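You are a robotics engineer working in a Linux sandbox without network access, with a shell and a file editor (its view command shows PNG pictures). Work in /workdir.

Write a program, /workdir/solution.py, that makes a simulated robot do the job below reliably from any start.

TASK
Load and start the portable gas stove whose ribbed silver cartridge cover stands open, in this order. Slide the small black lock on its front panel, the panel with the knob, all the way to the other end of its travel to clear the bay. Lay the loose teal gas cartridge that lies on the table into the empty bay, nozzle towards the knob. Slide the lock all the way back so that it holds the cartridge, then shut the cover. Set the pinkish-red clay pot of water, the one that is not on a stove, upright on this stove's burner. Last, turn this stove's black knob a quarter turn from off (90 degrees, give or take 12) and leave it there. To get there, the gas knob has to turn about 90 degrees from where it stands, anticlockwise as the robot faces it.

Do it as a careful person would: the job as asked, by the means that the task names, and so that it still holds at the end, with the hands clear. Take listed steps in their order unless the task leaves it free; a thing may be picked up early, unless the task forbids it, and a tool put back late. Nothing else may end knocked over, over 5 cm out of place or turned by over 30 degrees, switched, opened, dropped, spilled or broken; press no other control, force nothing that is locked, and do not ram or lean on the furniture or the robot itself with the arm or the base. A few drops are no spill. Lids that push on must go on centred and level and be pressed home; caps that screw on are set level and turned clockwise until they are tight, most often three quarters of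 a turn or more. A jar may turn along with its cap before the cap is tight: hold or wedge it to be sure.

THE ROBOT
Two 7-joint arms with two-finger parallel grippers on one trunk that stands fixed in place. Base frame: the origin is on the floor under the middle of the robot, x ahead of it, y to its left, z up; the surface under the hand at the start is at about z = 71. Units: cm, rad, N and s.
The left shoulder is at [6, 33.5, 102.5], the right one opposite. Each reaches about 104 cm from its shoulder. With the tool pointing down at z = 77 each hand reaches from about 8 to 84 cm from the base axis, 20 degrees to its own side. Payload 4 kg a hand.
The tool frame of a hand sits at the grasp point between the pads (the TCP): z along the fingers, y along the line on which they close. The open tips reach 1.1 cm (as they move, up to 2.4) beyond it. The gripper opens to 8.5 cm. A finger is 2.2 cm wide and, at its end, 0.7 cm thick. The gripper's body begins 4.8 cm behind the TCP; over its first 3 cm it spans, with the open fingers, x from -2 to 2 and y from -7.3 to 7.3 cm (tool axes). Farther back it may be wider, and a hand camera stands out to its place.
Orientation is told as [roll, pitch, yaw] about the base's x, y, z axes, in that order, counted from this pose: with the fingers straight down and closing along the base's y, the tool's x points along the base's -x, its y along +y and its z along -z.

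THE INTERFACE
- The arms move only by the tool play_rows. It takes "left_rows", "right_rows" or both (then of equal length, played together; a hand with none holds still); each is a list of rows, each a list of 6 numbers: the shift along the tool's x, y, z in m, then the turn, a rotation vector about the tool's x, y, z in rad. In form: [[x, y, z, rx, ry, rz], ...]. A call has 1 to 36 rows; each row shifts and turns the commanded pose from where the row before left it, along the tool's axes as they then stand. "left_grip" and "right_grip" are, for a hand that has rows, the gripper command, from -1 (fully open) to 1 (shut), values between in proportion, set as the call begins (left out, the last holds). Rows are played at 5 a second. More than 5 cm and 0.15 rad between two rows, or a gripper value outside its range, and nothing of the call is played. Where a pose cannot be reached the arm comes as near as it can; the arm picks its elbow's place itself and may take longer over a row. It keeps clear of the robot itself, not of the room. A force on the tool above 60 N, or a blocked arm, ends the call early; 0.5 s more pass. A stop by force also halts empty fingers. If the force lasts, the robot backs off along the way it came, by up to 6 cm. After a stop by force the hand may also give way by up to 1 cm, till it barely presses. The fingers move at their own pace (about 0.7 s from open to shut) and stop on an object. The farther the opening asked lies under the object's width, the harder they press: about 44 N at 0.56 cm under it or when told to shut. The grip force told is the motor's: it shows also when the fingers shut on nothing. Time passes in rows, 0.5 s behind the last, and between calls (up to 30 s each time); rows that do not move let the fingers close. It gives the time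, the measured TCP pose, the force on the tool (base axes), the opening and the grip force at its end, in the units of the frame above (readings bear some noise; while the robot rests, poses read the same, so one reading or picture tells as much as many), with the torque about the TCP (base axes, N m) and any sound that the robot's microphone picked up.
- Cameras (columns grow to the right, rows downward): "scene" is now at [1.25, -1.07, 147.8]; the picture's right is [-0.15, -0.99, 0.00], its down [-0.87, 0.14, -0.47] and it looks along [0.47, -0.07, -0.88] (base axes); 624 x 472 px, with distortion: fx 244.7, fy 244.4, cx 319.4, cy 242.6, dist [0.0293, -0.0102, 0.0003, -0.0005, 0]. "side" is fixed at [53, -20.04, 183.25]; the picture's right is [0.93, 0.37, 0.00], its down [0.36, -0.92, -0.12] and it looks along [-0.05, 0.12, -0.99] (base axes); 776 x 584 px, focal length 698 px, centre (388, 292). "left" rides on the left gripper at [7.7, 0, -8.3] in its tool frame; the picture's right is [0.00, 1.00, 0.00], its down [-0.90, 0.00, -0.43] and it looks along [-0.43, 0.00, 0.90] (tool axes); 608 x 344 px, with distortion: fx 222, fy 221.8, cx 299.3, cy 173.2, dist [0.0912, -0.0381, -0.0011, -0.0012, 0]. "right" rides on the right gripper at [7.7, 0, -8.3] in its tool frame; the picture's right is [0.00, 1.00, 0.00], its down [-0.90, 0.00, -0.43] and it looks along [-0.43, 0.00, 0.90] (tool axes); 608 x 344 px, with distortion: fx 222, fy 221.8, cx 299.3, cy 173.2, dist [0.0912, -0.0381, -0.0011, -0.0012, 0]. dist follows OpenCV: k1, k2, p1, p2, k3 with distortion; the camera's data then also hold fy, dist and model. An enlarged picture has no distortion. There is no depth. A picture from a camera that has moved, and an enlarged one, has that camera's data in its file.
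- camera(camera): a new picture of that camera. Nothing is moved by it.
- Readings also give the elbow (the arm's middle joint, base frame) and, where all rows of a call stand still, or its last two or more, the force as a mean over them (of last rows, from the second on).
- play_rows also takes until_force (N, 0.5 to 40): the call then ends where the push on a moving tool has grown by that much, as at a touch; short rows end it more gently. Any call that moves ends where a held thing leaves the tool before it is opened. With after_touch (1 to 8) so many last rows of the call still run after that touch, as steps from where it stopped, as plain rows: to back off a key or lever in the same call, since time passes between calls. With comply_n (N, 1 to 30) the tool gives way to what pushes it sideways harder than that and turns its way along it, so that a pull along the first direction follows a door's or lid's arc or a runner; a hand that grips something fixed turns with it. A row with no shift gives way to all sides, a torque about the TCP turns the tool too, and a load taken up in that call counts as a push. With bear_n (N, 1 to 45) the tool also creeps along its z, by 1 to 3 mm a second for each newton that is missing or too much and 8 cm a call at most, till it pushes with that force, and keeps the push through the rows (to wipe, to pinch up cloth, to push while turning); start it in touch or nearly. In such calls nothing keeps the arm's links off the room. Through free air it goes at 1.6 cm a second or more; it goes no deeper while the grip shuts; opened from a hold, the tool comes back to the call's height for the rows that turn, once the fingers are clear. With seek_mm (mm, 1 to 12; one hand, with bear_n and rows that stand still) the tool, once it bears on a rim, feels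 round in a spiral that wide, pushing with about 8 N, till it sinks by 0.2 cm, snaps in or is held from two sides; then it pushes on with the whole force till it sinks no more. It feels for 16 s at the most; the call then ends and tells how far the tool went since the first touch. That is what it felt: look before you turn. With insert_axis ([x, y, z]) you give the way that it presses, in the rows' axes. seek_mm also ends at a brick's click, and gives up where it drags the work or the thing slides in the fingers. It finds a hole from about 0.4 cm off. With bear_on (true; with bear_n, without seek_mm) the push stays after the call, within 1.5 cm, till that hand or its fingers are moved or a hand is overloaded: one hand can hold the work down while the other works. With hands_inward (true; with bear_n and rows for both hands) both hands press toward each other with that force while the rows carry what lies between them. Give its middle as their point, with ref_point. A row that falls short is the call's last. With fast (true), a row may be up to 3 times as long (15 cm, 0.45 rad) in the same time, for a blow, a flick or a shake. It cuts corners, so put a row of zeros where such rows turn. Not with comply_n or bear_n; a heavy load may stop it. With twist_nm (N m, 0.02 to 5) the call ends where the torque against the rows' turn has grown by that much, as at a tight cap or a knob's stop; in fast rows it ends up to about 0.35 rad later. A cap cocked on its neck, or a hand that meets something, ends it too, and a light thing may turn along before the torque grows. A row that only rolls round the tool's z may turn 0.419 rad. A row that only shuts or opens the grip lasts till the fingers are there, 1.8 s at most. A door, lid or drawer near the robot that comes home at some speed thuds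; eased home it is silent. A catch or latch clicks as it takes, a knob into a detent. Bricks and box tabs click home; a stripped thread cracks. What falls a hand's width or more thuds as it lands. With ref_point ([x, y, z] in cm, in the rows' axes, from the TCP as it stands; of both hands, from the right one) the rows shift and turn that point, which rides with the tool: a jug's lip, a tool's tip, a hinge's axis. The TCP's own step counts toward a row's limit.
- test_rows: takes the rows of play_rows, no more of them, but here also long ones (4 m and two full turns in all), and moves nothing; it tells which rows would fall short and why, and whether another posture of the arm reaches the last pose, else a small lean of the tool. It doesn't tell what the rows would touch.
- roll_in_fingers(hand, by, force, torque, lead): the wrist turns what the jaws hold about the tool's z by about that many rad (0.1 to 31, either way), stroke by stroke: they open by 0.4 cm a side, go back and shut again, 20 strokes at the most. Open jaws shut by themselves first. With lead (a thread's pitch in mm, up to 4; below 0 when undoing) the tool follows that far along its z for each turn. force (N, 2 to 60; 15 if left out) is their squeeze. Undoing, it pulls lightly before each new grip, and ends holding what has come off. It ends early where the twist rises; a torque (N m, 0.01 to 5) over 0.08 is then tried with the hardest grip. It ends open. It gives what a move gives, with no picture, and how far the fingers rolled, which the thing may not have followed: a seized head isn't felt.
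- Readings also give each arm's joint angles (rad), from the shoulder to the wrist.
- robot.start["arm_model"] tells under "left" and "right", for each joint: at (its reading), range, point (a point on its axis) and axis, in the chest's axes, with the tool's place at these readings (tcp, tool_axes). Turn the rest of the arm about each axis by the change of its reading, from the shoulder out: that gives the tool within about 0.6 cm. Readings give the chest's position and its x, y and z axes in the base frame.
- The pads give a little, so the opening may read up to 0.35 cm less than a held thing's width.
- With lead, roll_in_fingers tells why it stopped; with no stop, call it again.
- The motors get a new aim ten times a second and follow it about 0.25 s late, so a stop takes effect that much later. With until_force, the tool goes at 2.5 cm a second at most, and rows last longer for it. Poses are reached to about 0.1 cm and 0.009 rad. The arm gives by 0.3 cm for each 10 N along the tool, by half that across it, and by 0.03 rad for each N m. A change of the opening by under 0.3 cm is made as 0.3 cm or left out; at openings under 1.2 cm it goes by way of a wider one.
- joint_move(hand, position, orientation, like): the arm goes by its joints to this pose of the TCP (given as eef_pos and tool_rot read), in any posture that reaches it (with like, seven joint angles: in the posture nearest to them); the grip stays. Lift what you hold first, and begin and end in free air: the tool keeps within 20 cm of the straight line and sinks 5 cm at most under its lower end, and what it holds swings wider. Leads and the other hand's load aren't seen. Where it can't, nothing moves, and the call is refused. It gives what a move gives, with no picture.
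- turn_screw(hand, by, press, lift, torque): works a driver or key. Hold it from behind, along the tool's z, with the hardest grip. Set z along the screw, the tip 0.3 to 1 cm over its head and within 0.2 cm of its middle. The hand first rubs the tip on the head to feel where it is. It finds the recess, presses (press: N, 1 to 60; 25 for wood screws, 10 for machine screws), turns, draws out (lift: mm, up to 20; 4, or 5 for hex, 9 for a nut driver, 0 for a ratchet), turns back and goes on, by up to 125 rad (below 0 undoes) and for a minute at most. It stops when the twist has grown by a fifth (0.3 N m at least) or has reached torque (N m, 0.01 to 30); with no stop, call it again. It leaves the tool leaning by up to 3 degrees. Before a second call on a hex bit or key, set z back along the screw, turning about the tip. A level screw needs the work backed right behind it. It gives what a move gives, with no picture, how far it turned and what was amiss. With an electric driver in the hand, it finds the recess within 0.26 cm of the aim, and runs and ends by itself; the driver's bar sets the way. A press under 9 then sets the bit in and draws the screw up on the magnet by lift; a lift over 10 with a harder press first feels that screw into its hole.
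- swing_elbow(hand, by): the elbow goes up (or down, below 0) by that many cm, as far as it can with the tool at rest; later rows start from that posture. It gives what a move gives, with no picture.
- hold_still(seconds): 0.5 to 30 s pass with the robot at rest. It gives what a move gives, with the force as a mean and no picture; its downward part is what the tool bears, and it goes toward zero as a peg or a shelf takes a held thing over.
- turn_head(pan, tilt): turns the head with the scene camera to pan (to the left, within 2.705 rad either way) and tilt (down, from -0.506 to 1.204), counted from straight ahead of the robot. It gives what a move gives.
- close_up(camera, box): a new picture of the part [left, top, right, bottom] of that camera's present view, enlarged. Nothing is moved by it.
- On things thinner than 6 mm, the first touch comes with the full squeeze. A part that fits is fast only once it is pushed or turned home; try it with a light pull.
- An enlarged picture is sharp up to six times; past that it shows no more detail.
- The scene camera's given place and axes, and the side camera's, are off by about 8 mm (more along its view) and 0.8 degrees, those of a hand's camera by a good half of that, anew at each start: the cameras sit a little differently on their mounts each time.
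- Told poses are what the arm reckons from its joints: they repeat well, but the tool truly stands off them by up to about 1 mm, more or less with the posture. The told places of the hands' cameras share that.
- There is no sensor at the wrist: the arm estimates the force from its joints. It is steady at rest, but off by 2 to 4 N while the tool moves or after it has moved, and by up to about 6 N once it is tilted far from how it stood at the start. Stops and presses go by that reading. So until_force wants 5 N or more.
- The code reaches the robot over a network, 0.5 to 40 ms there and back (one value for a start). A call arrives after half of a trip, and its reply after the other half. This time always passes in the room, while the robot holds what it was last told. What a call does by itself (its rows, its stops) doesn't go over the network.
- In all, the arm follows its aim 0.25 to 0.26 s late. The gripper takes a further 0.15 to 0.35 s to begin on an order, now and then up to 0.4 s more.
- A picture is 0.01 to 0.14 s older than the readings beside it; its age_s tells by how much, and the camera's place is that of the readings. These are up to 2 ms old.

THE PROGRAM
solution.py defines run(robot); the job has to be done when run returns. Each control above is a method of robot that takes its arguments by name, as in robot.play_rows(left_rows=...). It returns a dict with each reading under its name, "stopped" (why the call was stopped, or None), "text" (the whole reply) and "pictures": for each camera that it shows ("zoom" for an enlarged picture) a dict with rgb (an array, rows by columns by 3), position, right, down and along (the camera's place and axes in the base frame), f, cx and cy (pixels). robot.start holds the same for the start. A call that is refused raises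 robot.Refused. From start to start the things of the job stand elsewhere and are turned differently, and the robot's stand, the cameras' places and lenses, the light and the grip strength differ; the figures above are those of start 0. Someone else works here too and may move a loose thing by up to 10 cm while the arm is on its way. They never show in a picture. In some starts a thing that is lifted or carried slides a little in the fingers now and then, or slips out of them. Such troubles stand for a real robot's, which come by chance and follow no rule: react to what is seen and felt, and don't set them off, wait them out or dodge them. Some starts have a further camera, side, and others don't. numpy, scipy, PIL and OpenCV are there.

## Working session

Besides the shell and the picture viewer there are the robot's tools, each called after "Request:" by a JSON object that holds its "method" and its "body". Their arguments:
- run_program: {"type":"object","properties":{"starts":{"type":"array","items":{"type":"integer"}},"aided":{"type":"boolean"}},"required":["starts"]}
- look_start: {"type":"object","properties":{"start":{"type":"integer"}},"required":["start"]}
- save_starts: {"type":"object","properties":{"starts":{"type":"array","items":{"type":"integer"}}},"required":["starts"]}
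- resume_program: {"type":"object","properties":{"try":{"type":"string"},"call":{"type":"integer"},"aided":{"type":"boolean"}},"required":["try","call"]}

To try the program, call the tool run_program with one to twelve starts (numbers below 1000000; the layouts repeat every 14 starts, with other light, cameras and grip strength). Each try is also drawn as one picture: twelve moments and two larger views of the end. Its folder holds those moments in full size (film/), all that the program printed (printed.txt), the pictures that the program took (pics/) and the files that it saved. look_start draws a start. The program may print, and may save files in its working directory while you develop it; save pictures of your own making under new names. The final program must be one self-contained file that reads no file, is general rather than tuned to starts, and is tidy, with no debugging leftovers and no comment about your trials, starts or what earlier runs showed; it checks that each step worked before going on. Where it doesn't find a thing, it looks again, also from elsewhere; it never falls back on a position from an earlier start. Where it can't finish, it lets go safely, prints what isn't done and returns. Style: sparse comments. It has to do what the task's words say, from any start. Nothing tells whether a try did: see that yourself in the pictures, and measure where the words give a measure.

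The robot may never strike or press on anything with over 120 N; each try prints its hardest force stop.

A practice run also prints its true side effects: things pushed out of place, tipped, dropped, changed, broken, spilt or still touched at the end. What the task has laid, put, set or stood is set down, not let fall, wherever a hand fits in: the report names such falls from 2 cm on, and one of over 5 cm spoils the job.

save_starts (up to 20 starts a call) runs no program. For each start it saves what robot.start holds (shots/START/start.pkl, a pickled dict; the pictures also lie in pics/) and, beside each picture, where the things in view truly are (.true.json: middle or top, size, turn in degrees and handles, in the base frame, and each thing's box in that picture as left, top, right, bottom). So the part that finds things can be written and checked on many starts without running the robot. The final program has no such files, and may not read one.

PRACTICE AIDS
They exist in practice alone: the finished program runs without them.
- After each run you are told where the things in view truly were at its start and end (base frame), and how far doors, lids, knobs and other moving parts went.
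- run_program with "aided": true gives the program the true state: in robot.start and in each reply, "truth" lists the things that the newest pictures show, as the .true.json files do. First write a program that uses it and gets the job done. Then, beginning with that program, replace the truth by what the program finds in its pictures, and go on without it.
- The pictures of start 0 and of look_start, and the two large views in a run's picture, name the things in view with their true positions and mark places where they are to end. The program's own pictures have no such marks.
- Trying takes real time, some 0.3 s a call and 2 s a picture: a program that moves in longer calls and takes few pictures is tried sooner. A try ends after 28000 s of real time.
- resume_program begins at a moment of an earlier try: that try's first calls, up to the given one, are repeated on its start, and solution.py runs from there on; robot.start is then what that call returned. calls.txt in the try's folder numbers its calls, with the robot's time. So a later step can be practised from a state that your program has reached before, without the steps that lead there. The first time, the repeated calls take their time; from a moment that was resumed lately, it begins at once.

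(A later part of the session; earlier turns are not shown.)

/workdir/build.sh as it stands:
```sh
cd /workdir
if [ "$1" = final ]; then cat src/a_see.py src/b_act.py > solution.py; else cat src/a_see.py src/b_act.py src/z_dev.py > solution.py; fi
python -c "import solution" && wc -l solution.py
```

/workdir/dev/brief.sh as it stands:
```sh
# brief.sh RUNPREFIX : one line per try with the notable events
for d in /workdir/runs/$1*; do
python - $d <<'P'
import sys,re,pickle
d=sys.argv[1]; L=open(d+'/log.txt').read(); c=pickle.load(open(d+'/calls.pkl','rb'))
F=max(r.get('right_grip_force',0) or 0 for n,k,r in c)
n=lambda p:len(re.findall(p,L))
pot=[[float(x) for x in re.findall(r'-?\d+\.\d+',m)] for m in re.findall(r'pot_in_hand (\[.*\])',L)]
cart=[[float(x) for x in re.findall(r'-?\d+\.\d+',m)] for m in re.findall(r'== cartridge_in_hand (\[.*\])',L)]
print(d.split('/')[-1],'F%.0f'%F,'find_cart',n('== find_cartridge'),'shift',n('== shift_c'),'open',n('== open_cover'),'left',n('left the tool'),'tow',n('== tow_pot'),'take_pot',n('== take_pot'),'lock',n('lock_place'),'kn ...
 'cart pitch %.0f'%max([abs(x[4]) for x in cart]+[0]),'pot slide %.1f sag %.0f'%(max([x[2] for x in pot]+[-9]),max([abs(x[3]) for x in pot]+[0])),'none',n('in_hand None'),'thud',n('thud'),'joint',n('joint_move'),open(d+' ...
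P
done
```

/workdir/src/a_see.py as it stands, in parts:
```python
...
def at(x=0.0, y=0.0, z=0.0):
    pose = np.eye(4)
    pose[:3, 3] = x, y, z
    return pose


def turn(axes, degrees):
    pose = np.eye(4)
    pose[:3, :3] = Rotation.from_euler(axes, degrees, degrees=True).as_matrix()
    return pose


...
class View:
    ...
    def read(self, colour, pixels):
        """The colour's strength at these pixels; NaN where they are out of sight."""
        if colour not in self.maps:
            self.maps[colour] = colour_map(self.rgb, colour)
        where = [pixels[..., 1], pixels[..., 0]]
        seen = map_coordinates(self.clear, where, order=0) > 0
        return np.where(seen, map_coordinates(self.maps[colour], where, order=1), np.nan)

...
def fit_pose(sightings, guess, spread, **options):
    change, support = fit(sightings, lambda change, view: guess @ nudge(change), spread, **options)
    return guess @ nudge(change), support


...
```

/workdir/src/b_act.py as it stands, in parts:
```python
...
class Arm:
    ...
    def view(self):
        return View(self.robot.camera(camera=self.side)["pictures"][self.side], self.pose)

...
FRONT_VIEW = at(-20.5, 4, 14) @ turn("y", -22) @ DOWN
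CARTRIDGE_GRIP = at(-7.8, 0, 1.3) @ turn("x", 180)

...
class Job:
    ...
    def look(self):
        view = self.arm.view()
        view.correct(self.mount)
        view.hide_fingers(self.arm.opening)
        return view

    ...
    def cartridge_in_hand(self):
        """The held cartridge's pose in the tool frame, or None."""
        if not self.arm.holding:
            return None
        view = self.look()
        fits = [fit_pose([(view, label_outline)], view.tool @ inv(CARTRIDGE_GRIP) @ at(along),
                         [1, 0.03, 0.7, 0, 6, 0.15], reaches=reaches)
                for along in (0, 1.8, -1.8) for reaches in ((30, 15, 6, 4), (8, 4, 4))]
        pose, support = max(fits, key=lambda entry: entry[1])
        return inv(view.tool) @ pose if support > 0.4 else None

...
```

```bash
cd /workdir && W=170 ./lg 050_start102 "^ 68.2 #59 == cart" 50; echo; W=170 X="fit_pose\|see_\|lock_pl\|cover_\|rows" ./lg 050_start207 "== find_cartridge" 70
```

```text
 68.2 #59 == cartridge_still_there [52.76 -15.96 74.31 | 0.0 0.0 179.6]
 73.0 #60   rows 11 {uf: 10} [60.6, -16.04, 75.65] F [-0.7, -0.1, -0.4] w 8.48 
 74.9 #61   rows 1 {g 1.0} [60.61, -16.02, 75.68] F [-0.8, 0.0, -0.3] w 6.53 
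 74.9 #61 == grasp_cartridge True
 76.2 #62   rows 4  [60.57, -16.01, 78.68] F [1.4, -0.5, -3.1] w 6.44 
 76.2 #63   camera right cartridge=([52.9, -16.0, 75.6], -95.0, 102)
 76.2 #63 fit_pose ([52.90 -16.05 75.66 | 0.3 12.2 179.7] 1.00)
 76.2 #63 fit_pose ([52.89 -16.05 75.68 | 0.3 12.0 179.7] 1.00)
 76.2 #63 fit_pose ([52.90 -16.05 75.66 | 0.3 12.3 179.7] 1.00)
 76.2 #63 fit_pose ([50.92 -16.03 75.39 | 0.3 10.8 179.5] 0.55)
 76.2 #63 fit_pose ([52.90 -16.05 75.66 | 0.3 12.2 179.7] 1.00)
 76.2 #63 fit_pose ([54.94 -16.06 76.11 | 0.3 12.3 179.7] 0.67)
 76.2 #63 == cartridge_in_hand [7.69 -0.08 2.96 | -180.0 -11.8 -0.0]
 76.2 #63 == take_cartridge True
 78.9 #64   rows 10  [60.65, -16.04, 94.04] F [0.2, 0.2, -3.8] w 6.44 
 81.6 #65   rows 11  [58.79, 1.11, 95.15] F [0.1, -1.2, -2.0] w 6.44 
 81.6 #66   camera right cartridge=([52.7, 2.3, 89.2], -95.0, 125)
 81.6 #66 fit_pose ([46.27 0.73 90.88 | -20.5 15.8 -177.0] 0.26)
 81.6 #66 fit_pose ([51.39 0.88 92.59 | -19.7 -0.3 -171.1] 0.16)
 81.6 #66 fit_pose ([52.47 2.21 89.45 | -23.9 33.8 174.9] 0.86)
 81.6 #66 fit_pose ([49.52 0.86 91.89 | -20.5 15.2 -176.8] 0.31)
 81.6 #66 fit_pose ([52.48 2.21 89.45 | -24.0 33.9 174.9] 0.86)
 81.6 #66 fit_pose ([53.12 1.16 92.59 | -19.7 0.1 -171.3] 0.15)
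 81.6 #66 == cartridge_in_hand [7.26 0.00 4.57 | -180.0 -23.5 -0.0]
 83.6 #67   rows 6  [59.09, 2.5, 88.19] F [1.8, 0.2, -3.5] w 6.44 
 83.6 #68   camera right cartridge=([51.2, 2.5, 84.5], -87.0, 107)
 83.6 #68 fit_pose ([49.00 0.85 88.07 | -20.9 -18.8 -163.5] 0.18)
 83.6 #68 fit_pose ([51.14 1.23 88.04 | -20.7 -16.4 -164.5] 0.17)
 83.6 #68 fit_pose ([51.28 2.45 84.72 | -20.8 17.5 -177.0] 0.92)
 83.6 #68 fit_pose ([49.37 0.84 88.33 | -19.8 -1.1 -170.2] 0.28)
 83.6 #68 fit_pose ([51.29 2.45 84.71 | -20.8 17.6 -177.0] 0.92)
 83.6 #68 fit_pose ([52.85 1.63 87.71 | -21.0 -18.8 -163.5] 0.15)
 83.6 #68 == cartridge_in_hand [6.89 -0.02 5.06 | -180.0 -29.3 -0.1]
 85.3 #69   rows 4  [59.26, 3.0, 86.05] F [0.3, -1.3, -2.9] w 6.44 
 89.2 #70   rows 14 {uf: 7} [59.12, 4.12, 80.12] F [0.3, -1.4, -1.2] w 6.44 STOP 14 touch
 90.6 #71   rows 1 {g -0.61} [59.17, 4.18, 80.29] F [0.4, 0.1, 1.7] w 6.93 
 92.9 #72   rows 8 {uf: 10} [59.26, 3.57, 83.2] F [0.9, -0.4, -1.0] w 6.93 
 94.8 #73   rows 7  [59.29, 1.79, 92.07] F [0.7, -1.6, -0.6] w 6.86 
 94.8 #73 == lay_cartridge None
 97.2 #75   rows 9 {g -1.0} [39.95, 6.24, 96.04] F [-0.4, -1.2, -0.4] w 8.48 
 97.2 #76   camera right cartridge=([51.0, 4.5, 76.2], -85.0, 90)
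 97.2 #76 fit_pose ([50.06 4.22 70.99 | 0.0 0.0 4.9] 1.00)
 97.2 #76 == inspect None
 97.2 #76 fit_pose ([51.13 4.42 76.14 | 0.0 0.0 -175.1] 0.93)
 97.2 #76 == cartridge_seated True
 97.2 #76 == load_cartridge None
 97.2 #76 lock_place 9.65
 99.8 #78   rows 10 {g 0.36} [30.68, 12.1, 94.02] F [-1.2, 0.3, 1.4] w 2.71 
101.5 #79   rows 6  [30.79, 12.17, 81.63] F [-0.3, 0.0, -0.1] w 2.71 
104.2 #80   rows 8 {uf: 8} [33.56, 12.41, 78.18] F [0.5, 0.6, 0.8] w 2.71 

 42.5 #37 == find_cartridge [52.88 -17.07 74.15 | 0.0 0.0 179.6]
 42.5 #38 == lies_well True
 42.5 #38 == slide_lock None
 45.9 #42   camera right
 45.9 #42 == cartridge_still_there [52.85 -17.11 74.21 | 0.0 0.0 179.7]
 52.9 #44 == grasp_cartridge True
 54.2 #46   camera right cartridge=([52.9, -17.1, 77.0], -90.0, 91)
 54.2 #46 == cartridge_in_hand [7.79 -0.06 1.39 | -180.0 -1.0 -0.1]
 54.2 #46 == take_cartridge True
 60.7 #49 == let_go None
 60.7 #49 == put_back None
 63.8 #52   camera right cartridge=([54.4, -37.4, 74.3], -92.0, 90)
 63.8 #52 == inspect None
 63.8 #52 == cartridge_seated False
 63.8 #53   camera scene
 69.3 #56   camera right
 69.3 #56 == view_cartridge [54.37 -37.50 74.19 | 0.0 0.0 177.4]
 69.3 #56 == find_cartridge [54.37 -37.50 74.19 | 0.0 0.0 177.4]
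 69.3 #57 == lies_well True
 69.3 #57 == slide_lock None
 72.5 #61   camera right
 72.5 #61 == cartridge_still_there [54.35 -37.52 74.22 | 0.0 0.0 177.3]
 79.0 #63 == grasp_cartridge True
 80.3 #65   camera right cartridge=([54.4, -37.4, 77.2], -93.0, 90)
 80.3 #65 == cartridge_in_hand [7.86 -0.01 1.23 | 180.0 -0.3 0.1]
 80.3 #65 == take_cartridge True
 86.5 #68 == let_go None
 86.5 #68 == put_back None
 90.8 #71   camera right cartridge=([54.6, -36.8, 74.3], -92.0, 90)
 90.8 #71 == inspect None
 90.8 #71 == cartridge_seated False
 90.8 #72   camera scene
 96.2 #75   camera right
 96.2 #75 == view_cartridge [54.64 -36.94 74.17 | 0.0 0.0 177.2]
 96.2 #75 == find_cartridge [54.64 -36.94 74.17 | 0.0 0.0 177.2]
 96.2 #76 == lies_well True
 96.2 #76 == slide_lock None
 99.6 #80   camera right
 99.6 #80 == cartridge_still_there [54.61 -36.91 74.23 | 0.0 0.0 177.1]
106.2 #82 == grasp_cartridge True
107.5 #84   camera right cartridge=([54.6, -36.8, 77.2], -93.0, 90)
107.5 #84 == cartridge_in_hand [7.90 0.01 1.29 | 180.0 -0.6 0.1]
107.5 #84 == take_cartridge True
116.6 #88 == let_go None
116.6 #88 == put_back None
120.3 #91   camera right cartridge=([59.8, -21.3, 74.3], 92.0, 90)
120.3 #91 == inspect None
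120.3 #91 == cartridge_seated False
124.4 #94   camera right
124.4 #94 == view_cartridge [59.90 -21.39 74.18 | 0.0 0.0 -178.4]
124.4 #94 == find_cartridge [59.90 -21.39 74.18 | 0.0 0.0 -178.4]
124.4 #95 == lies_well True
124.4 #95 == slide_lock None
127.6 #99   camera right
127.6 #99 == cartridge_still_there [59.83 -21.41 74.20 | 0.0 0.0 -178.5]
134.2 #101 == grasp_cartridge True
135.5 #103   camera right cartridge=([59.9, -21.3, 77.2], 92.0, 90)
135.5 #103 == cartridge_in_hand [7.84 -0.02 1.23 | 180.0 -0.5 0.0]
135.5 #103 == take_cartridge True
141.8 #106   camera right cartridge=([51.3, 0.6, 92.3], 103.0, 102)
141.8 #106 == cartridge_in_hand [7.86 -0.01 1.16 | -180.0 0.4 0.0]
143.6 #108   camera right cartridge=([51.3, 2.1, 85.2], 103.0, 103)
143.6 #108 == cartridge_in_hand [7.85 -0.05 1.10 | 180.0 0.8 -0.0]
155.1 #113 == lay_cartridge None
157.2 #116   camera right cartridge=([51.4, 4.6, 76.2], 94.0, 90)
157.2 #116 == inspect None
157.2 #116 == cartridge_seated True
157.2 #116 == load_cartridge None
173.8 #127   camera right lock=4.2
173.8 #127 == inspect None
```

```bash
cd /workdir && sh dev/brief.sh 050; sh dev/brief.sh 043; W=200 X="fit_pose\|see_\|lock_pl\|cover_" ./lg 050_start207 "== take_cartridge True" 22
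```

```text
050_start102 F22 find_cart 2 shift 0 open 0 left 1 tow 1 take_pot 2 lock 6 knob 1 cart pitch 29 pot slide 0.4 sag 1 none 0 thud 1 joint 0 Done.
050_start207 F24 find_cart 4 shift 0 open 0 left 3 tow 1 take_pot 2 lock 8 knob 1 cart pitch 1 pot slide 0.3 sag 3 none 0 thud 2 joint 0 Done.
050_start211 F21 find_cart 1 shift 0 open 0 left 0 tow 1 take_pot 2 lock 5 knob 1 cart pitch 2 pot slide 0.0 sag 0 none 0 thud 1 joint 0 Done.
050_start213 F30 find_cart 1 shift 0 open 0 left 0 tow 0 take_pot 1 lock 5 knob 1 cart pitch 1 pot slide -0.0 sag 1 none 0 thud 1 joint 0 Done.
050_start214 F43 find_cart 1 shift 0 open 0 left 0 tow 1 take_pot 2 lock 5 knob 1 cart pitch 2 pot slide -0.1 sag 2 none 0 thud 1 joint 0 Done.
050_start215 F44 find_cart 1 shift 0 open 0 left 0 tow 1 take_pot 2 lock 5 knob 1 cart pitch 2 pot slide 0.1 sag 1 none 0 thud 1 joint 0 Done.
050_start216 F39 find_cart 1 shift 0 open 0 left 0 tow 1 take_pot 2 lock 5 knob 1 cart pitch 0 pot slide 0.2 sag 1 none 0 thud 1 joint 0 Done.
050_start217 F38 find_cart 1 shift 0 open 0 left 0 tow 1 take_pot 2 lock 5 knob 1 cart pitch 1 pot slide -0.1 sag 1 none 0 thud 1 joint 0 Done.
043_start201 F36 find_cart 1 shift 0 open 0 left 0 tow 1 take_pot 2 lock 5 knob 1 cart pitch 1 pot slide 0.1 sag 1 none 0 thud 1 joint 0 Done.
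043_start202 F36 find_cart 1 shift 0 open 0 left 0 tow 1 take_pot 2 lock 5 knob 1 cart pitch 0 pot slide 0.3 sag 2 none 0 thud 1 joint 0 Done.
043_start203 F26 find_cart 1 shift 0 open 0 left 0 tow 1 take_pot 2 lock 5 knob 1 cart pitch 1 pot slide 0.1 sag 1 none 0 thud 1 joint 0 Done.
043_start204 F34 find_cart 1 shift 0 open 0 left 0 tow 0 take_pot 1 lock 5 knob 1 cart pitch 1 pot slide 0.1 sag 1 none 0 thud 1 joint 0 Done.
043_start205 F33 find_cart 1 shift 0 open 0 left 0 tow 1 take_pot 2 lock 5 knob 1 cart pitch 1 pot slide 0.1 sag 1 none 0 thud 1 joint 0 Done.
043_start206 F33 find_cart 1 shift 0 open 0 left 0 tow 1 take_pot 2 lock 5 knob 1 cart pitch 1 pot slide -0.1 sag 1 none 0 thud 1 joint 0 Done.
043_start207 F24 find_cart 1 shift 0 open 0 left 0 tow 1 take_pot 3 lock 5 knob 1 cart pitch 7 pot slide 0.1 sag 1 none 1 thud 1 joint 0 Done.
043_start208 F34 find_cart 3 shift 1 open 0 left 0 tow 1 take_pot 2 lock 6 knob 1 cart pitch 9 pot slide -0.1 sag 1 none 0 thud 1 joint 0 Done.
043_start209 F46 find_cart 1 shift 0 open 0 left 0 tow 1 take_pot 2 lock 5 knob 1 cart pitch 2 pot slide 0.1 sag 2 none 0 thud 1 joint 0 Done.
043_start210 F33 find_cart 2 shift 0 open 0 left 0 tow 0 take_pot 1 lock 6 knob 1 cart pitch 1 pot slide 0.2 sag 1 none 0 thud 1 joint 0 Done.
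043_start211 F21 find_cart 1 shift 0 open 0 left 0 tow 1 take_pot 3 lock 5 knob 1 cart pitch 2 pot slide 1.8 sag 6 none 0 thud 1 joint 0 Done.
043_start212 F37 find_cart 1 shift 0 open 0 left 0 tow 0 take_pot 1 lock 5 knob 1 cart pitch 1 pot slide 0.2 sag 2 none 0 thud 1 joint 0 Done.
 54.2 #46 == take_cartridge True
 56.5 #47   rows 10  [60.72, -17.13, 90.99] F [-1.1, -0.7, -0.6] w 1.4 STOP 7 held thing left the tool; the commanded pose is now the
 58.4 #48   rows 1 {g -1.0} [60.69, -17.13, 90.98] F [-1.2, -1.0, -1.1] w 8.48 
 60.7 #49   rows 9  [60.76, -17.14, 100.02] F [0.0, -0.3, -0.3] w 8.48 
 60.7 #49 == let_go None
 60.7 #49 == put_back None
 63.8 #51   rows 13 {g -1.0} [40.03, 6.07, 96.0] F [-0.1, 0.0, 0.2] w 8.48 
 63.8 #52   camera right cartridge=([54.4, -37.4, 74.3], -92.0, 90)
 63.8 #52 == inspect None
 63.8 #52 == cartridge_seated False
 63.8 #53   camera scene
 69.3 #55   rows 18 {g -1.0} [58.67, -36.82, 94.13] F [-0.1, 0.2, 0.5] w 8.48 
 69.3 #56   camera right
 69.3 #56 == view_cartridge [54.37 -37.50 74.19 | 0.0 0.0 177.4]
 69.3 #56 == find_cartridge [54.37 -37.50 74.19 | 0.0 0.0 177.4]
 69.3 #57 == lies_well True
 69.3 #57 == slide_lock None
 71.0 #59   rows 4 {g -1.0} [62.16, -37.84, 94.09] F [-0.8, 0.1, -0.4] w 8.48 
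 72.5 #60   rows 5  [62.18, -37.86, 85.46] F [-1.0, 0.7, 0.1] w 8.48 
 72.5 #61   camera right
 72.5 #61 == cartridge_still_there [54.35 -37.52 74.22 | 0.0 0.0 177.3]
 77.4 #62   rows 11 {uf: 10} [62.15, -37.86, 75.55] F [-1.0, 0.4, 0.8] w 8.48 
```

```bash
cd /workdir && ls runs | grep -E "start(102|207|211)"; for d in runs/*; do if [ -f $d/log.txt ] && [ -f $d/calls.pkl ]; then n=$(grep -c "left the tool" $d/log.txt); p=$(grep "== cartridge_in_hand" $d/log.txt | sed 's/.*| [-0-9.]* \([-0-9.]*\) .*/\1/' | tr '\n' ' '); echo "$d left=$n pitch: $p"; fi; done | grep -v "left=0 pitch: $" | cut -c1-150 | tail -70
```

```text
028_start102
043_start207
043_start211
044_start211
045_start211
046_start207
047_start207
048_start207
049_start207
050_start102
050_start207
050_start211
runs/012_start0 left=0 pitch: -0.4 0.1 0.3 
runs/013_start0 left=0 pitch: 0.4 -5.5 -6.3 -3.0 -8.8 -9.4 
runs/014_start0 left=0 pitch: 0.3 1.1 0.7 
runs/014_start2 left=0 pitch: 0.3 1.2 0.8 
runs/014_start4 left=0 pitch: 0.4 1.7 1.2 
runs/015_start1 left=0 pitch: -1.1 -1.5 -1.1 
runs/015_start3 left=0 pitch: -0.6 -3.6 -3.9 
runs/015_start4 left=0 pitch: 0.5 1.3 1.0 
runs/015_start5 left=1 pitch: -0.3 -0.1 3.3 
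runs/019_start4 left=0 pitch: 0.1 1.6 0.6 
runs/019_start5 left=0 pitch: 0.0 1.2 0.9 
runs/019_start6 left=0 pitch:  56.6 #47 == cartridge_in_hand None -0.0 -2.5 -2.6 
runs/019_start9 left=0 pitch: 0.2 1.7 1.2 
runs/020_start10 left=1 pitch: -0.5 
runs/020_start11 left=1 pitch: 0.5 
runs/020_start12 left=0 pitch: 0.7 1.2 1.2 
runs/020_start13 left=0 pitch: -0.1 0.2 0.7 
runs/020_start7 left=0 pitch: -0.5 -0.4 -0.2 
runs/020_start8 left=0 pitch: 0.3 0.9 0.2 
runs/021_start11 left=1 pitch: 
runs/022_start11 left=1 pitch: -0.3 0.2 0.2 
runs/023_start7 left=0 pitch: 0.3 -0.7 -0.1 -12.4 -8.7 
runs/024_start7 left=0 pitch: 0.3 -12.3 
runs/025_start7 left=5 pitch: 0.1 -0.6 
runs/026_start7 left=0 pitch: 0.4 -0.5 
runs/027_start1 left=0 pitch: 0.3 0.9 1.0 
runs/027_start10 left=0 pitch: -0.4 1.1 0.5 
runs/027_start11 left=0 pitch: 0.5 -1.5 -1.3 
runs/027_start2 left=0 pitch: -0.0 0.6 0.6 
runs/027_start6 left=0 pitch: -0.0 -1.9 -2.5 
runs/028_start101 left=0 pitch: -0.6 -0.6 -0.3 
runs/028_start102 left=0 pitch: -11.1 -13.8 -15.5 
runs/028_start103 left=0 pitch: 0.2 0.9 0.9 
runs/028_start104 left=1 pitch: 0.1 0.4 1.0 0.3 
runs/028_start105 left=1 pitch: -0.6 -1.8 -0.3 
runs/028_start106 left=0 pitch: -0.1 0.8 -0.3 
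runs/028_start107 left=0 pitch: -0.1 0.6 0.7 
runs/028_start108 left=3 pitch: -10.4 -4.2 -4.2 -2.7 0.0 -8.2 -6.4 -11.1 
runs/033_start7 left=1 pitch: -1.1 -9.1 
runs/034_start7 left=0 pitch: 0.2 
runs/041_start7 left=2 pitch: 0.4 -12.7 0.1 
runs/042_start7 left=0 pitch: 0.1 0.2 -12.2 0.2 
runs/043_start201 left=0 pitch: -0.1 0.9 1.0 
runs/043_start202 left=0 pitch: -0.4 -0.0 0.0 
runs/043_start203 left=0 pitch: 0.1 0.8 0.2 
runs/043_start204 left=0 pitch: -0.1 1.0 1.2 
runs/043_start205 left=0 pitch: -0.1 1.0 0.8 
runs/043_start206 left=0 pitch: 0.1 1.0 1.1 
runs/043_start207 left=0 pitch: -1.3 -0.8 -6.9 
runs/043_start208 left=0 pitch: -8.2 -9.0 -8.0 
runs/043_start209 left=0 pitch: 0.4 1.8 1.1 
runs/043_start210 left=0 pitch: 0.2 -0.8 -0.6 
runs/043_start211 left=0 pitch: -1.2 -1.5 -1.6 
runs/043_start212 left=0 pitch: 0.4 1.0 1.0 
runs/050_start102 left=1 pitch: -11.8 -23.5 -29.3 
runs/050_start207 left=3 pitch: -1.0 -0.3 -0.6 -0.5 0.4 0.8 
runs/050_start211 left=0 pitch: -1.9 -2.1 -2.5 
runs/050_start213 left=0 pitch: -0.3 0.4 1.1 
runs/050_start214 left=0 pitch: 1.0 1.8 1.5 
runs/050_start215 left=0 pitch: 0.6 1.7 1.7 
runs/050_start216 left=0 pitch: -0.3 0.4 0.4 
runs/050_start217 left=0 pitch: 0.4 0.3 0.8 
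```

```bash
cd /workdir && for d in runs/043* runs/050*; do ./lg $(basename $d) "uf: 7" 3 | cut -c1-130 | sed "s/^/$(basename $d | cut -c10-) /"; done | grep -v "uf: 10"; ls dev; ls runs/050_start102 runs/050_start102/pics | head -40
```

```text
201  67.7 #53   rows 14 {uf: 7} [58.56, -1.11, 80.32] F [0.3, 0.0, 2.1] w 6.44 
201  69.4 #54   rows 1 {g -0.61} [58.61, -1.12, 80.31] F [-0.4, -0.8, -0.7] w 6.86 
202  66.7 #53   rows 14 {uf: 7} [58.47, 8.89, 80.25] F [1.7, 2.8, 0.3] w 6.43 
202  68.2 #54   rows 1 {g -0.61} [58.47, 8.88, 80.28] F [1.5, 0.7, -3.0] w 6.88 
203  68.1 #53   rows 13 {uf: 7} [58.38, 3.9, 80.24] F [2.3, 0.5, -1.5] w 6.44 
203  69.3 #54   rows 1 {g -0.61} [58.37, 3.9, 80.14] F [1.8, -0.4, -0.1] w 6.88 
204  66.8 #53   rows 14 {uf: 7} [53.47, -1.24, 80.2] F [2.1, 1.7, 2.2] w 6.44 
204  68.7 #54   rows 1 {g -0.61} [53.49, -1.26, 80.22] F [2.1, -0.2, 0.4] w 6.88 
205  65.8 #53   rows 14 {uf: 7} [58.5, 3.87, 80.28] F [1.6, 2.2, 2.6] w 6.44 
205  67.7 #54   rows 1 {g -0.61} [58.52, 3.87, 80.26] F [-0.3, 0.8, 0.1] w 6.88 
206  67.0 #54   rows 14 {uf: 7} [63.49, 4.05, 80.3] F [2.4, 0.6, 0.2] w 6.43 
206  68.9 #55   rows 1 {g -0.61} [63.49, 4.02, 80.3] F [2.3, -0.4, -0.6] w 6.89 
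207  65.8 #53   rows 13 {uf: 7} [58.66, 3.75, 80.33] F [1.8, 1.6, -0.1] w 6.44 
207  67.3 #54   rows 1 {g -0.61} [58.69, 3.73, 80.37] F [-0.3, -0.8, -1.5] w 6.89 
208 136.0 #91   rows 14 {uf: 7} [58.45, 3.99, 79.82] F [-0.8, -0.1, -1.2] w 6.44 
208 137.2 #92   rows 1 {g -0.61} [58.47, 4.0, 79.86] F [0.2, -0.4, 0.2] w 6.89 
209  65.9 #54   rows 14 {uf: 7} [63.48, 3.87, 80.29] F [0.7, 0.0, 1.6] w 6.44 
209  67.6 #55   rows 1 {g -0.61} [63.45, 3.88, 80.27] F [-0.2, -0.4, -0.7] w 6.88 
210  92.5 #69   rows 13 {uf: 7} [58.71, 3.93, 80.17] F [-0.3, -0.7, -0.8] w 6.44 
210  93.8 #70   rows 1 {g -0.61} [58.71, 3.93, 80.19] F [-0.9, -1.9, 0.9] w 6.88 
211  67.3 #53   rows 14 {uf: 7} [53.62, 8.84, 80.23] F [-1.1, 1.0, 1.9] w 6.44 
211  69.2 #54   rows 1 {g -0.61} [53.63, 8.83, 80.22] F [-0.3, -0.5, 1.3] w 6.86 
212  67.8 #53   rows 14 {uf: 7} [53.33, 4.04, 80.22] F [1.0, -0.4, 1.3] w 6.44 
212  69.6 #54   rows 1 {g -0.61} [53.33, 4.06, 80.27] F [-0.3, 0.0, 0.7] w 6.88 
102  89.2 #70   rows 14 {uf: 7} [59.12, 4.12, 80.12] F [0.3, -1.4, -1.2] w 6.44 STOP 14 touch
102  90.6 #71   rows 1 {g -0.61} [59.17, 4.18, 80.29] F [0.4, 0.1, 1.7] w 6.93 
207 148.9 #110   rows 14 {uf: 7} [58.62, 3.87, 80.32] F [0.4, 1.0, 0.7] w 6.52 
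207 150.7 #111   rows 1 {g -0.61} [58.65, 3.87, 80.33] F [-1.0, -0.1, -1.5] w 6.89 
211  68.2 #53   rows 14 {uf: 7} [53.49, 8.78, 80.31] F [-0.5, 2.7, 0.0] w 6.44 
211  69.6 #54   rows 1 {g -0.61} [53.48, 8.79, 80.24] F [-1.7, 1.0, -0.4] w 6.9 
213  67.2 #53   rows 14 {uf: 7} [53.4, 8.88, 80.47] F [2.0, -1.7, -1.4] w 6.44 
213  68.3 #54   rows 1 {g -0.61} [53.39, 8.88, 80.34] F [0.6, -0.4, -1.5] w 6.88 
214  67.2 #53   rows 13 {uf: 7} [58.19, 3.89, 80.4] F [1.0, -0.7, 4.3] w 6.44 
214  68.9 #54   rows 1 {g -0.61} [58.17, 3.89, 80.44] F [-0.9, -0.2, 0.5] w 6.88 
215  66.6 #53   rows 14 {uf: 7} [58.33, -1.15, 80.37] F [3.0, -0.3, 1.3] w 6.44 
215  68.7 #54   rows 1 {g -0.61} [58.32, -1.14, 80.33] F [0.7, 0.0, -1.3] w 6.88 
216  65.9 #53   rows 14 {uf: 7} [58.56, 8.91, 80.25] F [-0.6, 2.1, 3.9] w 6.45 
216  68.0 #54   rows 1 {g -0.61} [58.56, 8.9, 80.3] F [-2.3, 1.0, 1.9] w 6.89 
217  65.8 #53   rows 14 {uf: 7} [58.21, 4.05, 80.3] F [1.7, 0.6, 3.2] w 6.44 
217  66.9 #54   rows 1 {g -0.61} [58.23, 4.08, 80.2] F [1.7, -1.2, 0.8] w 6.88 
base.py
brief.sh
cal_pot.py
cal_stove.py
drop.py
e0.py
e1.py
e2.py
e3.py
e4.py
e5.py
fit2d.py
geo.py
kin.py
m2.py
model.py
mont.py
p1.py
p2.py
p3.py
potcases.py
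r.py
sag.py
scen.py
slide.py
t1.py
t2.py
tcart.py
tq.py
views.py
runs/050_start102:
calls.pkl
calls.txt
film
film.png
log.txt
pics
printed.txt
solution.py

runs/050_start102/pics:
000_left.json
000_left.png
000_right.json
000_right.png
000_scene.json
000_scene.png
000_side.json
000_side.png
007_right.json
007_right.png
009_right.json
009_right.png
010_scene.json
010_scene.png
014_right.json
014_right.png
017_right.json
017_right.png
021_right.json
021_right.png
026_right.json
026_right.png
040_right.json
040_right.png
043_right.json
043_right.png
049_right.json
049_right.png
060_right.json
```

```bash
cd /workdir && cp -r src /tmp/src_050 && python - <<'P'
import re
p='src/b_act.py'; s=open(p).read()
s=s.replace('CARTRIDGE_GRIP = at(-7.8, 0, 1.3)','CARTRIDGE_GRIP = at(-7.8, 0, 0.7)')
old=s[s.index('        view = self.look()\n        fits = [fit_pose([(view, label_outline)], view.tool @ inv(CARTRIDGE_GRIP)'):s.index('        pose, support = max(fits, key=lambda entry: entry[1])\n        return inv(view.tool) @ pose')]
new='''        view, pivot = self.look(), at(CARTRIDGE_GRIP[0, 3])
        shifts = [at(along) for along in (0, 1.8, -1.8)]
        shifts += [pivot @ turn("y", sag) @ inv(pivot) for sag in (15, 30)]
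        fits = [fit_pose([(view, label_outline)], view.tool @ inv(CARTRIDGE_GRIP) @ shift,
                         [1, 0.03, 0.7, 0, 6, 0.15], reaches=reaches)
                for shift in shifts for reaches in ((30, 15, 6, 4), (8, 4, 4))]
'''
s=s.replace(old,new)
open(p,'w').write(s)
P
sh build.sh
```

```text
1288 solution.py
```

Request:
{"method": "run_program", "body": {"starts": [102,108,207], "aided": true}}

```text
start 102: the program ran to its end; ended at 169 s after 128 calls; force stops 0; side effects: stove gas on the floor; picture: runs/051_start102/film.png
truly, at the start (base frame, cm): cartridge lock middle [43.9, 6.1, 78.2], slid to 4.2 (shut 0.0, open 4.2); gas cartridge middle [52.9, -17.0, 74.2], turned -90.0 degrees; first stove cartridge bay top [51.1, 4.2, 72.9], turned -85.0 degrees; cartridge cover middle [51.8, -4.2, 77.3], turned to 100.0 degrees (shut 0.0, open 100.0); clay pot middle [90.9, -0.3, 74.5], turned -78.0 degrees; first stove burner top [48.7, 21.2, 80.9], turned -85.0 degrees; gas knob middle [36.0, 2.9, 76.1], turned to 0.0 degrees (shut 0.0, open 100.0); wind guard middle [48.7, 21.2, 80.9], turned -85.0 degrees; gas stove middle [49.0, 16.4, 76.0], turned -85.0 degrees; folded hand towel middle [46.1, 43.1, 72.2], its own corners [[36.7, 48.3, 71.3], [36.6, 47.5, 71.9], [35.7, 46.6, 72.4], [37.3, 48.4, 73.0]], 27% lying open
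truly, at the end (base frame, cm): cartridge lock middle [43.7, 10.2, 78.2], slid to 0.0 (shut 0.0, open 4.2); gas cartridge middle [19.3, -95.2, 3.3], turned 105.0 degrees; first stove cartridge bay top [51.3, 4.3, 72.9], turned -85.0 degrees; cartridge cover middle [52.0, -4.2, 77.3], turned to 100.0 degrees (shut 0.0, open 100.0); clay pot middle [90.9, -0.3, 74.5], turned -78.0 degrees; first stove burner top [48.7, 21.2, 80.9], turned -85.0 degrees; gas knob middle [36.1, 2.9, 76.1], turned to -0.0 degrees (shut 0.0, open 100.0); wooden pestle middle [48.1, 67.2, 85.1], turned -100.0 degrees; folded hand towel middle [46.1, 43.1, 72.2], its own corners [[36.7, 48.3, 71.3], [36.6, 47.5, 71.9], [35.7, 46.6, 72.4], [37.3, 48.4, 73.0]], 27% lying open; wind guard middle [48.8, 21.2, 80.9], turned -85.0 degrees; wooden mortar middle [46.7, 70.4, 79.4], turned -50.0 degrees
truly, parts that move: cartridge lock slides from 0 (shut) to 42 (open) mm: 42 at the start, -0 to 42 on the way, 0 at the end; cartridge cover turns from 0 (shut) to 100 (open) degrees: 100 at the start, -0 to 100 on the way, 100 at the end; gas knob turns from 0 (shut) to 100 (open) degrees: 0 at the start, 0 to 0 on the way, -0 at the end
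Interrupted: stopped in row 6 (right hand): the held thing left the tool; the commanded pose is now the measured one
Interrupted: stopped in row 15 (right hand): the held thing left the tool; the commanded pose is now the measured one
Stopped: the cartridge was not found. Not done: lay the cartridge in the bay, slide the lock back, shut the cover, set the pot on the burner, turn the knob.

start 108: the program ran to its end; ended at 226 s after 152 calls; force stops 0; side effects: none; picture: runs/051_start108/film.png
truly, at the start (base frame, cm): cartridge lock middle [48.9, 6.1, 78.2], slid to 4.2 (shut 0.0, open 4.2); gas cartridge middle [57.9, -17.0, 74.2], turned -90.0 degrees; first stove cartridge bay top [56.1, 4.2, 72.9], turned -85.0 degrees; cartridge cover middle [56.8, -4.2, 77.3], turned to 100.0 degrees (shut 0.0, open 100.0); clay pot middle [89.2, -23.4, 74.5], turned 44.0 degrees; first stove burner top [53.7, 21.2, 80.9], turned -85.0 degrees; gas knob middle [41.0, 2.9, 76.1], turned to 0.0 degrees (shut 0.0, open 100.0); wind guard middle [53.7, 21.2, 80.9], turned -85.0 degrees; gas stove middle [54.0, 16.4, 76.0], turned -85.0 degrees; folded hand towel middle [51.1, 43.1, 72.2], its own corners [[41.7, 48.3, 71.3], [41.6, 47.5, 71.9], [40.7, 46.6, 72.4], [42.3, 48.4, 73.0]], 27% lying open
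truly, at the end (base frame, cm): cartridge lock middle [48.9, 6.1, 78.2], slid to 4.2 (shut 0.0, open 4.2); gas cartridge middle [56.0, 4.1, 76.1], turned -83.0 degrees; first stove cartridge bay top [56.1, 4.2, 72.9], turned -86.0 degrees; cartridge cover middle [56.2, 2.8, 78.9], turned to -0.0 degrees (shut 0.0, open 100.0); clay pot middle [53.7, 21.3, 84.4], turned 108.0 degrees; first stove burner top [53.7, 21.2, 80.9], turned -86.0 degrees; gas knob middle [41.0, 2.9, 76.1], turned to 92.3 degrees (shut 0.0, open 100.0); wooden pestle middle [53.1, 67.2, 85.1], turned -100.0 degrees; folded hand towel middle [51.1, 43.1, 72.2], its own corners [[41.7, 48.3, 71.3], [41.6, 47.5, 71.9], [40.7, 46.6, 72.4], [42.3, 48.4, 73.0]], 27% lying open; wind guard middle [53.7, 21.2, 80.9], turned -86.0 degrees; wooden mortar middle [51.7, 70.4, 79.4], turned -50.0 degrees
truly, parts that move: cartridge lock slides from 0 (shut) to 42 (open) mm: 42 at the start, -0 to 42 on the way, 42 at the end; cartridge cover turns from 0 (shut) to 100 (open) degrees: 100 at the start, -0 to 100 on the way, -0 at the end; gas knob turns from 0 (shut) to 100 (open) degrees: 0 at the start, 0 to 92.3 on the way, 92.3 at the end
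Done.

start 207: the program ran to its end; ended at 222 s after 151 calls; force stops 0; side effects: none; picture: runs/051_start207/film.png
truly, at the start (base frame, cm): cartridge lock middle [43.9, 6.1, 78.2], slid to 4.2 (shut 0.0, open 4.2); gas cartridge middle [52.8, -17.0, 74.2], turned -90.0 degrees; first stove cartridge bay top [51.1, 4.2, 72.9], turned -86.0 degrees; cartridge cover middle [51.8, -4.2, 77.3], turned to 100.0 degrees (shut 0.0, open 100.0); clay pot middle [90.4, -13.7, 74.5], turned -80.0 degrees; first stove burner top [48.7, 21.2, 80.9], turned -86.0 degrees; gas knob middle [36.0, 2.9, 76.1], turned to 0.0 degrees (shut 0.0, open 100.0); wind guard middle [48.7, 21.2, 80.9], turned -86.0 degrees; gas stove middle [49.0, 16.4, 76.0], turned -86.0 degrees; folded hand towel middle [46.1, 43.1, 72.2], its own corners [[36.7, 48.3, 71.3], [36.6, 47.5, 71.9], [35.7, 46.6, 72.4], [37.3, 48.3, 73.0]], 27% lying open
truly, at the end (base frame, cm): cartridge lock middle [43.9, 6.1, 78.2], slid to 4.2 (shut 0.0, open 4.2); gas cartridge middle [51.4, 4.2, 76.1], turned -83.0 degrees; first stove cartridge bay top [51.1, 4.2, 72.9], turned -86.0 degrees; cartridge cover middle [51.2, 2.7, 78.9], turned to -0.0 degrees (shut 0.0, open 100.0); clay pot middle [48.9, 21.1, 84.4], turned -72.0 degrees; first stove burner top [48.7, 21.2, 80.9], turned -86.0 degrees; gas knob middle [36.0, 2.9, 76.1], turned to 89.5 degrees (shut 0.0, open 100.0); wooden pestle middle [48.1, 67.2, 85.1], turned -100.0 degrees; folded hand towel middle [46.1, 43.1, 72.2], its own corners [[36.7, 48.3, 71.3], [36.6, 47.5, 71.9], [35.7, 46.6, 72.4], [37.3, 48.3, 73.0]], 27% lying open; wind guard middle [48.7, 21.2, 80.9], turned -86.0 degrees; wooden mortar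 middle [46.7, 70.4, 79.4], turned -50.0 degrees
truly, parts that move: cartridge lock slides from 0 (shut) to 42 (open) mm: 42 at the start, -0 to 42 on the way, 42 at the end; cartridge cover turns from 0 (shut) to 100 (open) degrees: 100 at the start, -0 to 100 on the way, -0 at the end; gas knob turns from 0 (shut) to 100 (open) degrees: 0 at the start, 0 to 89.5 on the way, 89.5 at the end
Done.
```

```bash
cd /workdir && sh dev/brief.sh 051; W=190 X="fit_pose\|see_\|lock_pl\|cover_" ./lg 051_start102 "== find_cartridge" 60
```

```text
051_start102 F22 find_cart 4 shift 0 open 1 left 2 tow 0 take_pot 0 lock 4 knob 0 cart pitch 11 pot slide -9.0 sag 0 none 0 thud 2 joint 0 Stopped: the cartridge was not found. Not done: lay the cartridge in t
051_start108 F30 find_cart 1 shift 0 open 0 left 0 tow 1 take_pot 2 lock 5 knob 1 cart pitch 1 pot slide 0.1 sag 1 none 0 thud 1 joint 0 Done.
051_start207 F24 find_cart 1 shift 0 open 0 left 0 tow 1 take_pot 2 lock 5 knob 1 cart pitch 1 pot slide -0.2 sag 1 none 0 thud 1 joint 0 Done.
 42.2 #37 == find_cartridge [52.83 -17.02 74.16 | 0.0 0.0 -179.9]
 42.2 #38 == lies_well True
 42.2 #38 == slide_lock None
 44.3 #40   rows 5 {g -1.0} [60.64, -16.98, 94.09] F [-0.2, -1.0, 0.3] w 8.48 
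 45.8 #41   rows 5  [60.6, -17.01, 84.88] F [0.6, -0.7, 0.6] w 8.48 
 45.8 #42   camera right
 45.8 #42 == cartridge_still_there [52.81 -17.07 74.27 | 0.0 0.0 -179.8]
 50.8 #43   rows 11 {uf: 10} [60.64, -16.98, 74.92] F [-0.9, 1.2, 0.4] w 8.48 
 52.6 #44   rows 1 {g 1.0} [60.65, -16.97, 74.94] F [-0.9, 1.7, 0.3] w 6.44 
 52.6 #44 == grasp_cartridge True
 53.9 #45   rows 4  [60.73, -17.0, 78.01] F [0.1, 0.9, -3.6] w 6.44 
 53.9 #46   camera right cartridge=([52.9, -17.0, 77.2], -90.0, 90)
 53.9 #46 == cartridge_in_hand [7.84 -0.03 0.65 | 180.0 0.0 -0.0]
 53.9 #46 == take_cartridge True
 56.2 #47   rows 10  [60.75, -16.92, 88.71] F [0.5, -0.3, 0.5] w 3.43 STOP 6 held thing left the tool; the commanded pose is now the
 58.1 #48   rows 1 {g -1.0} [60.74, -16.92, 88.7] F [0.4, -0.2, 0.8] w 8.51 
 60.4 #49   rows 9  [60.75, -16.96, 97.71] F [1.0, -0.6, -2.4] w 8.51 
 60.4 #49 == let_go None
 60.4 #49 == put_back None
 63.6 #51   rows 13 {g -1.0} [39.92, 6.28, 96.05] F [0.1, -0.3, -0.1] w 8.51 
 63.6 #52   camera right cartridge=([54.9, -27.2, 74.3], 92.0, 90)
 63.6 #52 == inspect None
 63.6 #52 == cartridge_seated False
 67.8 #54   rows 15 {g -1.0} [56.4, -26.96, 94.27] F [-0.3, 1.3, 0.6] w 8.51 
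 67.8 #55   camera right
 67.8 #55 == view_cartridge [54.87 -27.21 74.13 | 0.0 0.0 -177.8]
 67.8 #55 == find_cartridge [54.87 -27.21 74.13 | 0.0 0.0 -177.8]
 67.8 #56 == lies_well True
 67.8 #56 == slide_lock None
 69.6 #58   rows 4 {g -1.0} [62.66, -26.92, 94.01] F [-1.4, -1.2, 0.9] w 8.51 
 71.1 #59   rows 5  [62.69, -26.96, 84.79] F [1.1, -0.7, 0.5] w 8.51 
 71.1 #60   camera right
 71.1 #60 == cartridge_still_there [54.88 -27.23 74.17 | 0.0 0.0 -178.0]
 76.0 #61   rows 11 {uf: 10} [62.68, -26.89, 74.92] F [0.1, -1.0, 0.1] w 8.51 
 77.8 #62   rows 1 {g 1.0} [62.69, -26.88, 74.95] F [0.1, -0.9, 0.1] w 6.44 
 77.8 #62 == grasp_cartridge True
 79.2 #63   rows 4  [62.7, -26.89, 77.95] F [0.3, -1.0, -3.0] w 6.44 
 79.2 #64   camera right cartridge=([54.9, -27.1, 75.6], 92.0, 102)
 79.2 #64 == cartridge_in_hand [7.79 -0.05 2.18 | 180.0 -11.0 0.1]
 79.2 #64 == take_cartridge True
 82.2 #65   rows 10  [62.78, -26.83, 93.97] F [-0.3, -0.6, -3.1] w 6.44 
 85.8 #66   rows 16  [58.73, 0.94, 94.47] F [0.2, -1.2, -0.1] w 1.55 STOP 15 held thing left the tool; the commanded pose is now th heard: thud
 87.5 #67   rows 1 {g -1.0} [58.76, 0.91, 94.51] F [0.5, -1.2, 0.0] w 8.48  heard: thud
 89.8 #68   rows 9  [57.24, -2.2, 102.8] F [-0.3, -0.1, 0.5] w 8.48 
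 89.8 #68 == let_go None
 89.8 #68 == put_back None
 92.1 #70   rows 9 {g -1.0} [39.92, 6.23, 96.04] F [-0.1, 0.3, -0.1] w 8.48 
 92.1 #71   camera right lock=0.0 cartridge=([19.3, -95.2, 3.3], 105.0, 90) cover=-0.0 knob=0.0 guard=([48.7, 21.2, 80.9], -85.0, 0)
 92.1 #71 == inspect None
 92.1 #71 == cartridge_seated False
 92.1 #72   camera scene
 97.6 #74   rows 17  [49.94, -36.05, 103.05] F [0.4, -0.6, 0.8] w 8.48 
 98.9 #75   turn_head {'pan': -0.5, 'tilt': 0.95}
 98.9 #76   camera scene
101.5 #77   turn_head {'pan': 0.5, 'tilt': 0.95}
101.5 #78   camera scene
103.6 #79   turn_head {'pan': 0.0, 'tilt': 0.95}
103.6 #80   camera scene
105.8 #82   rows 5 {g -1.0} [43.45, -29.99, 103.33] F [-0.3, -0.2, -0.8] w 8.48 
105.8 #83   camera right
```

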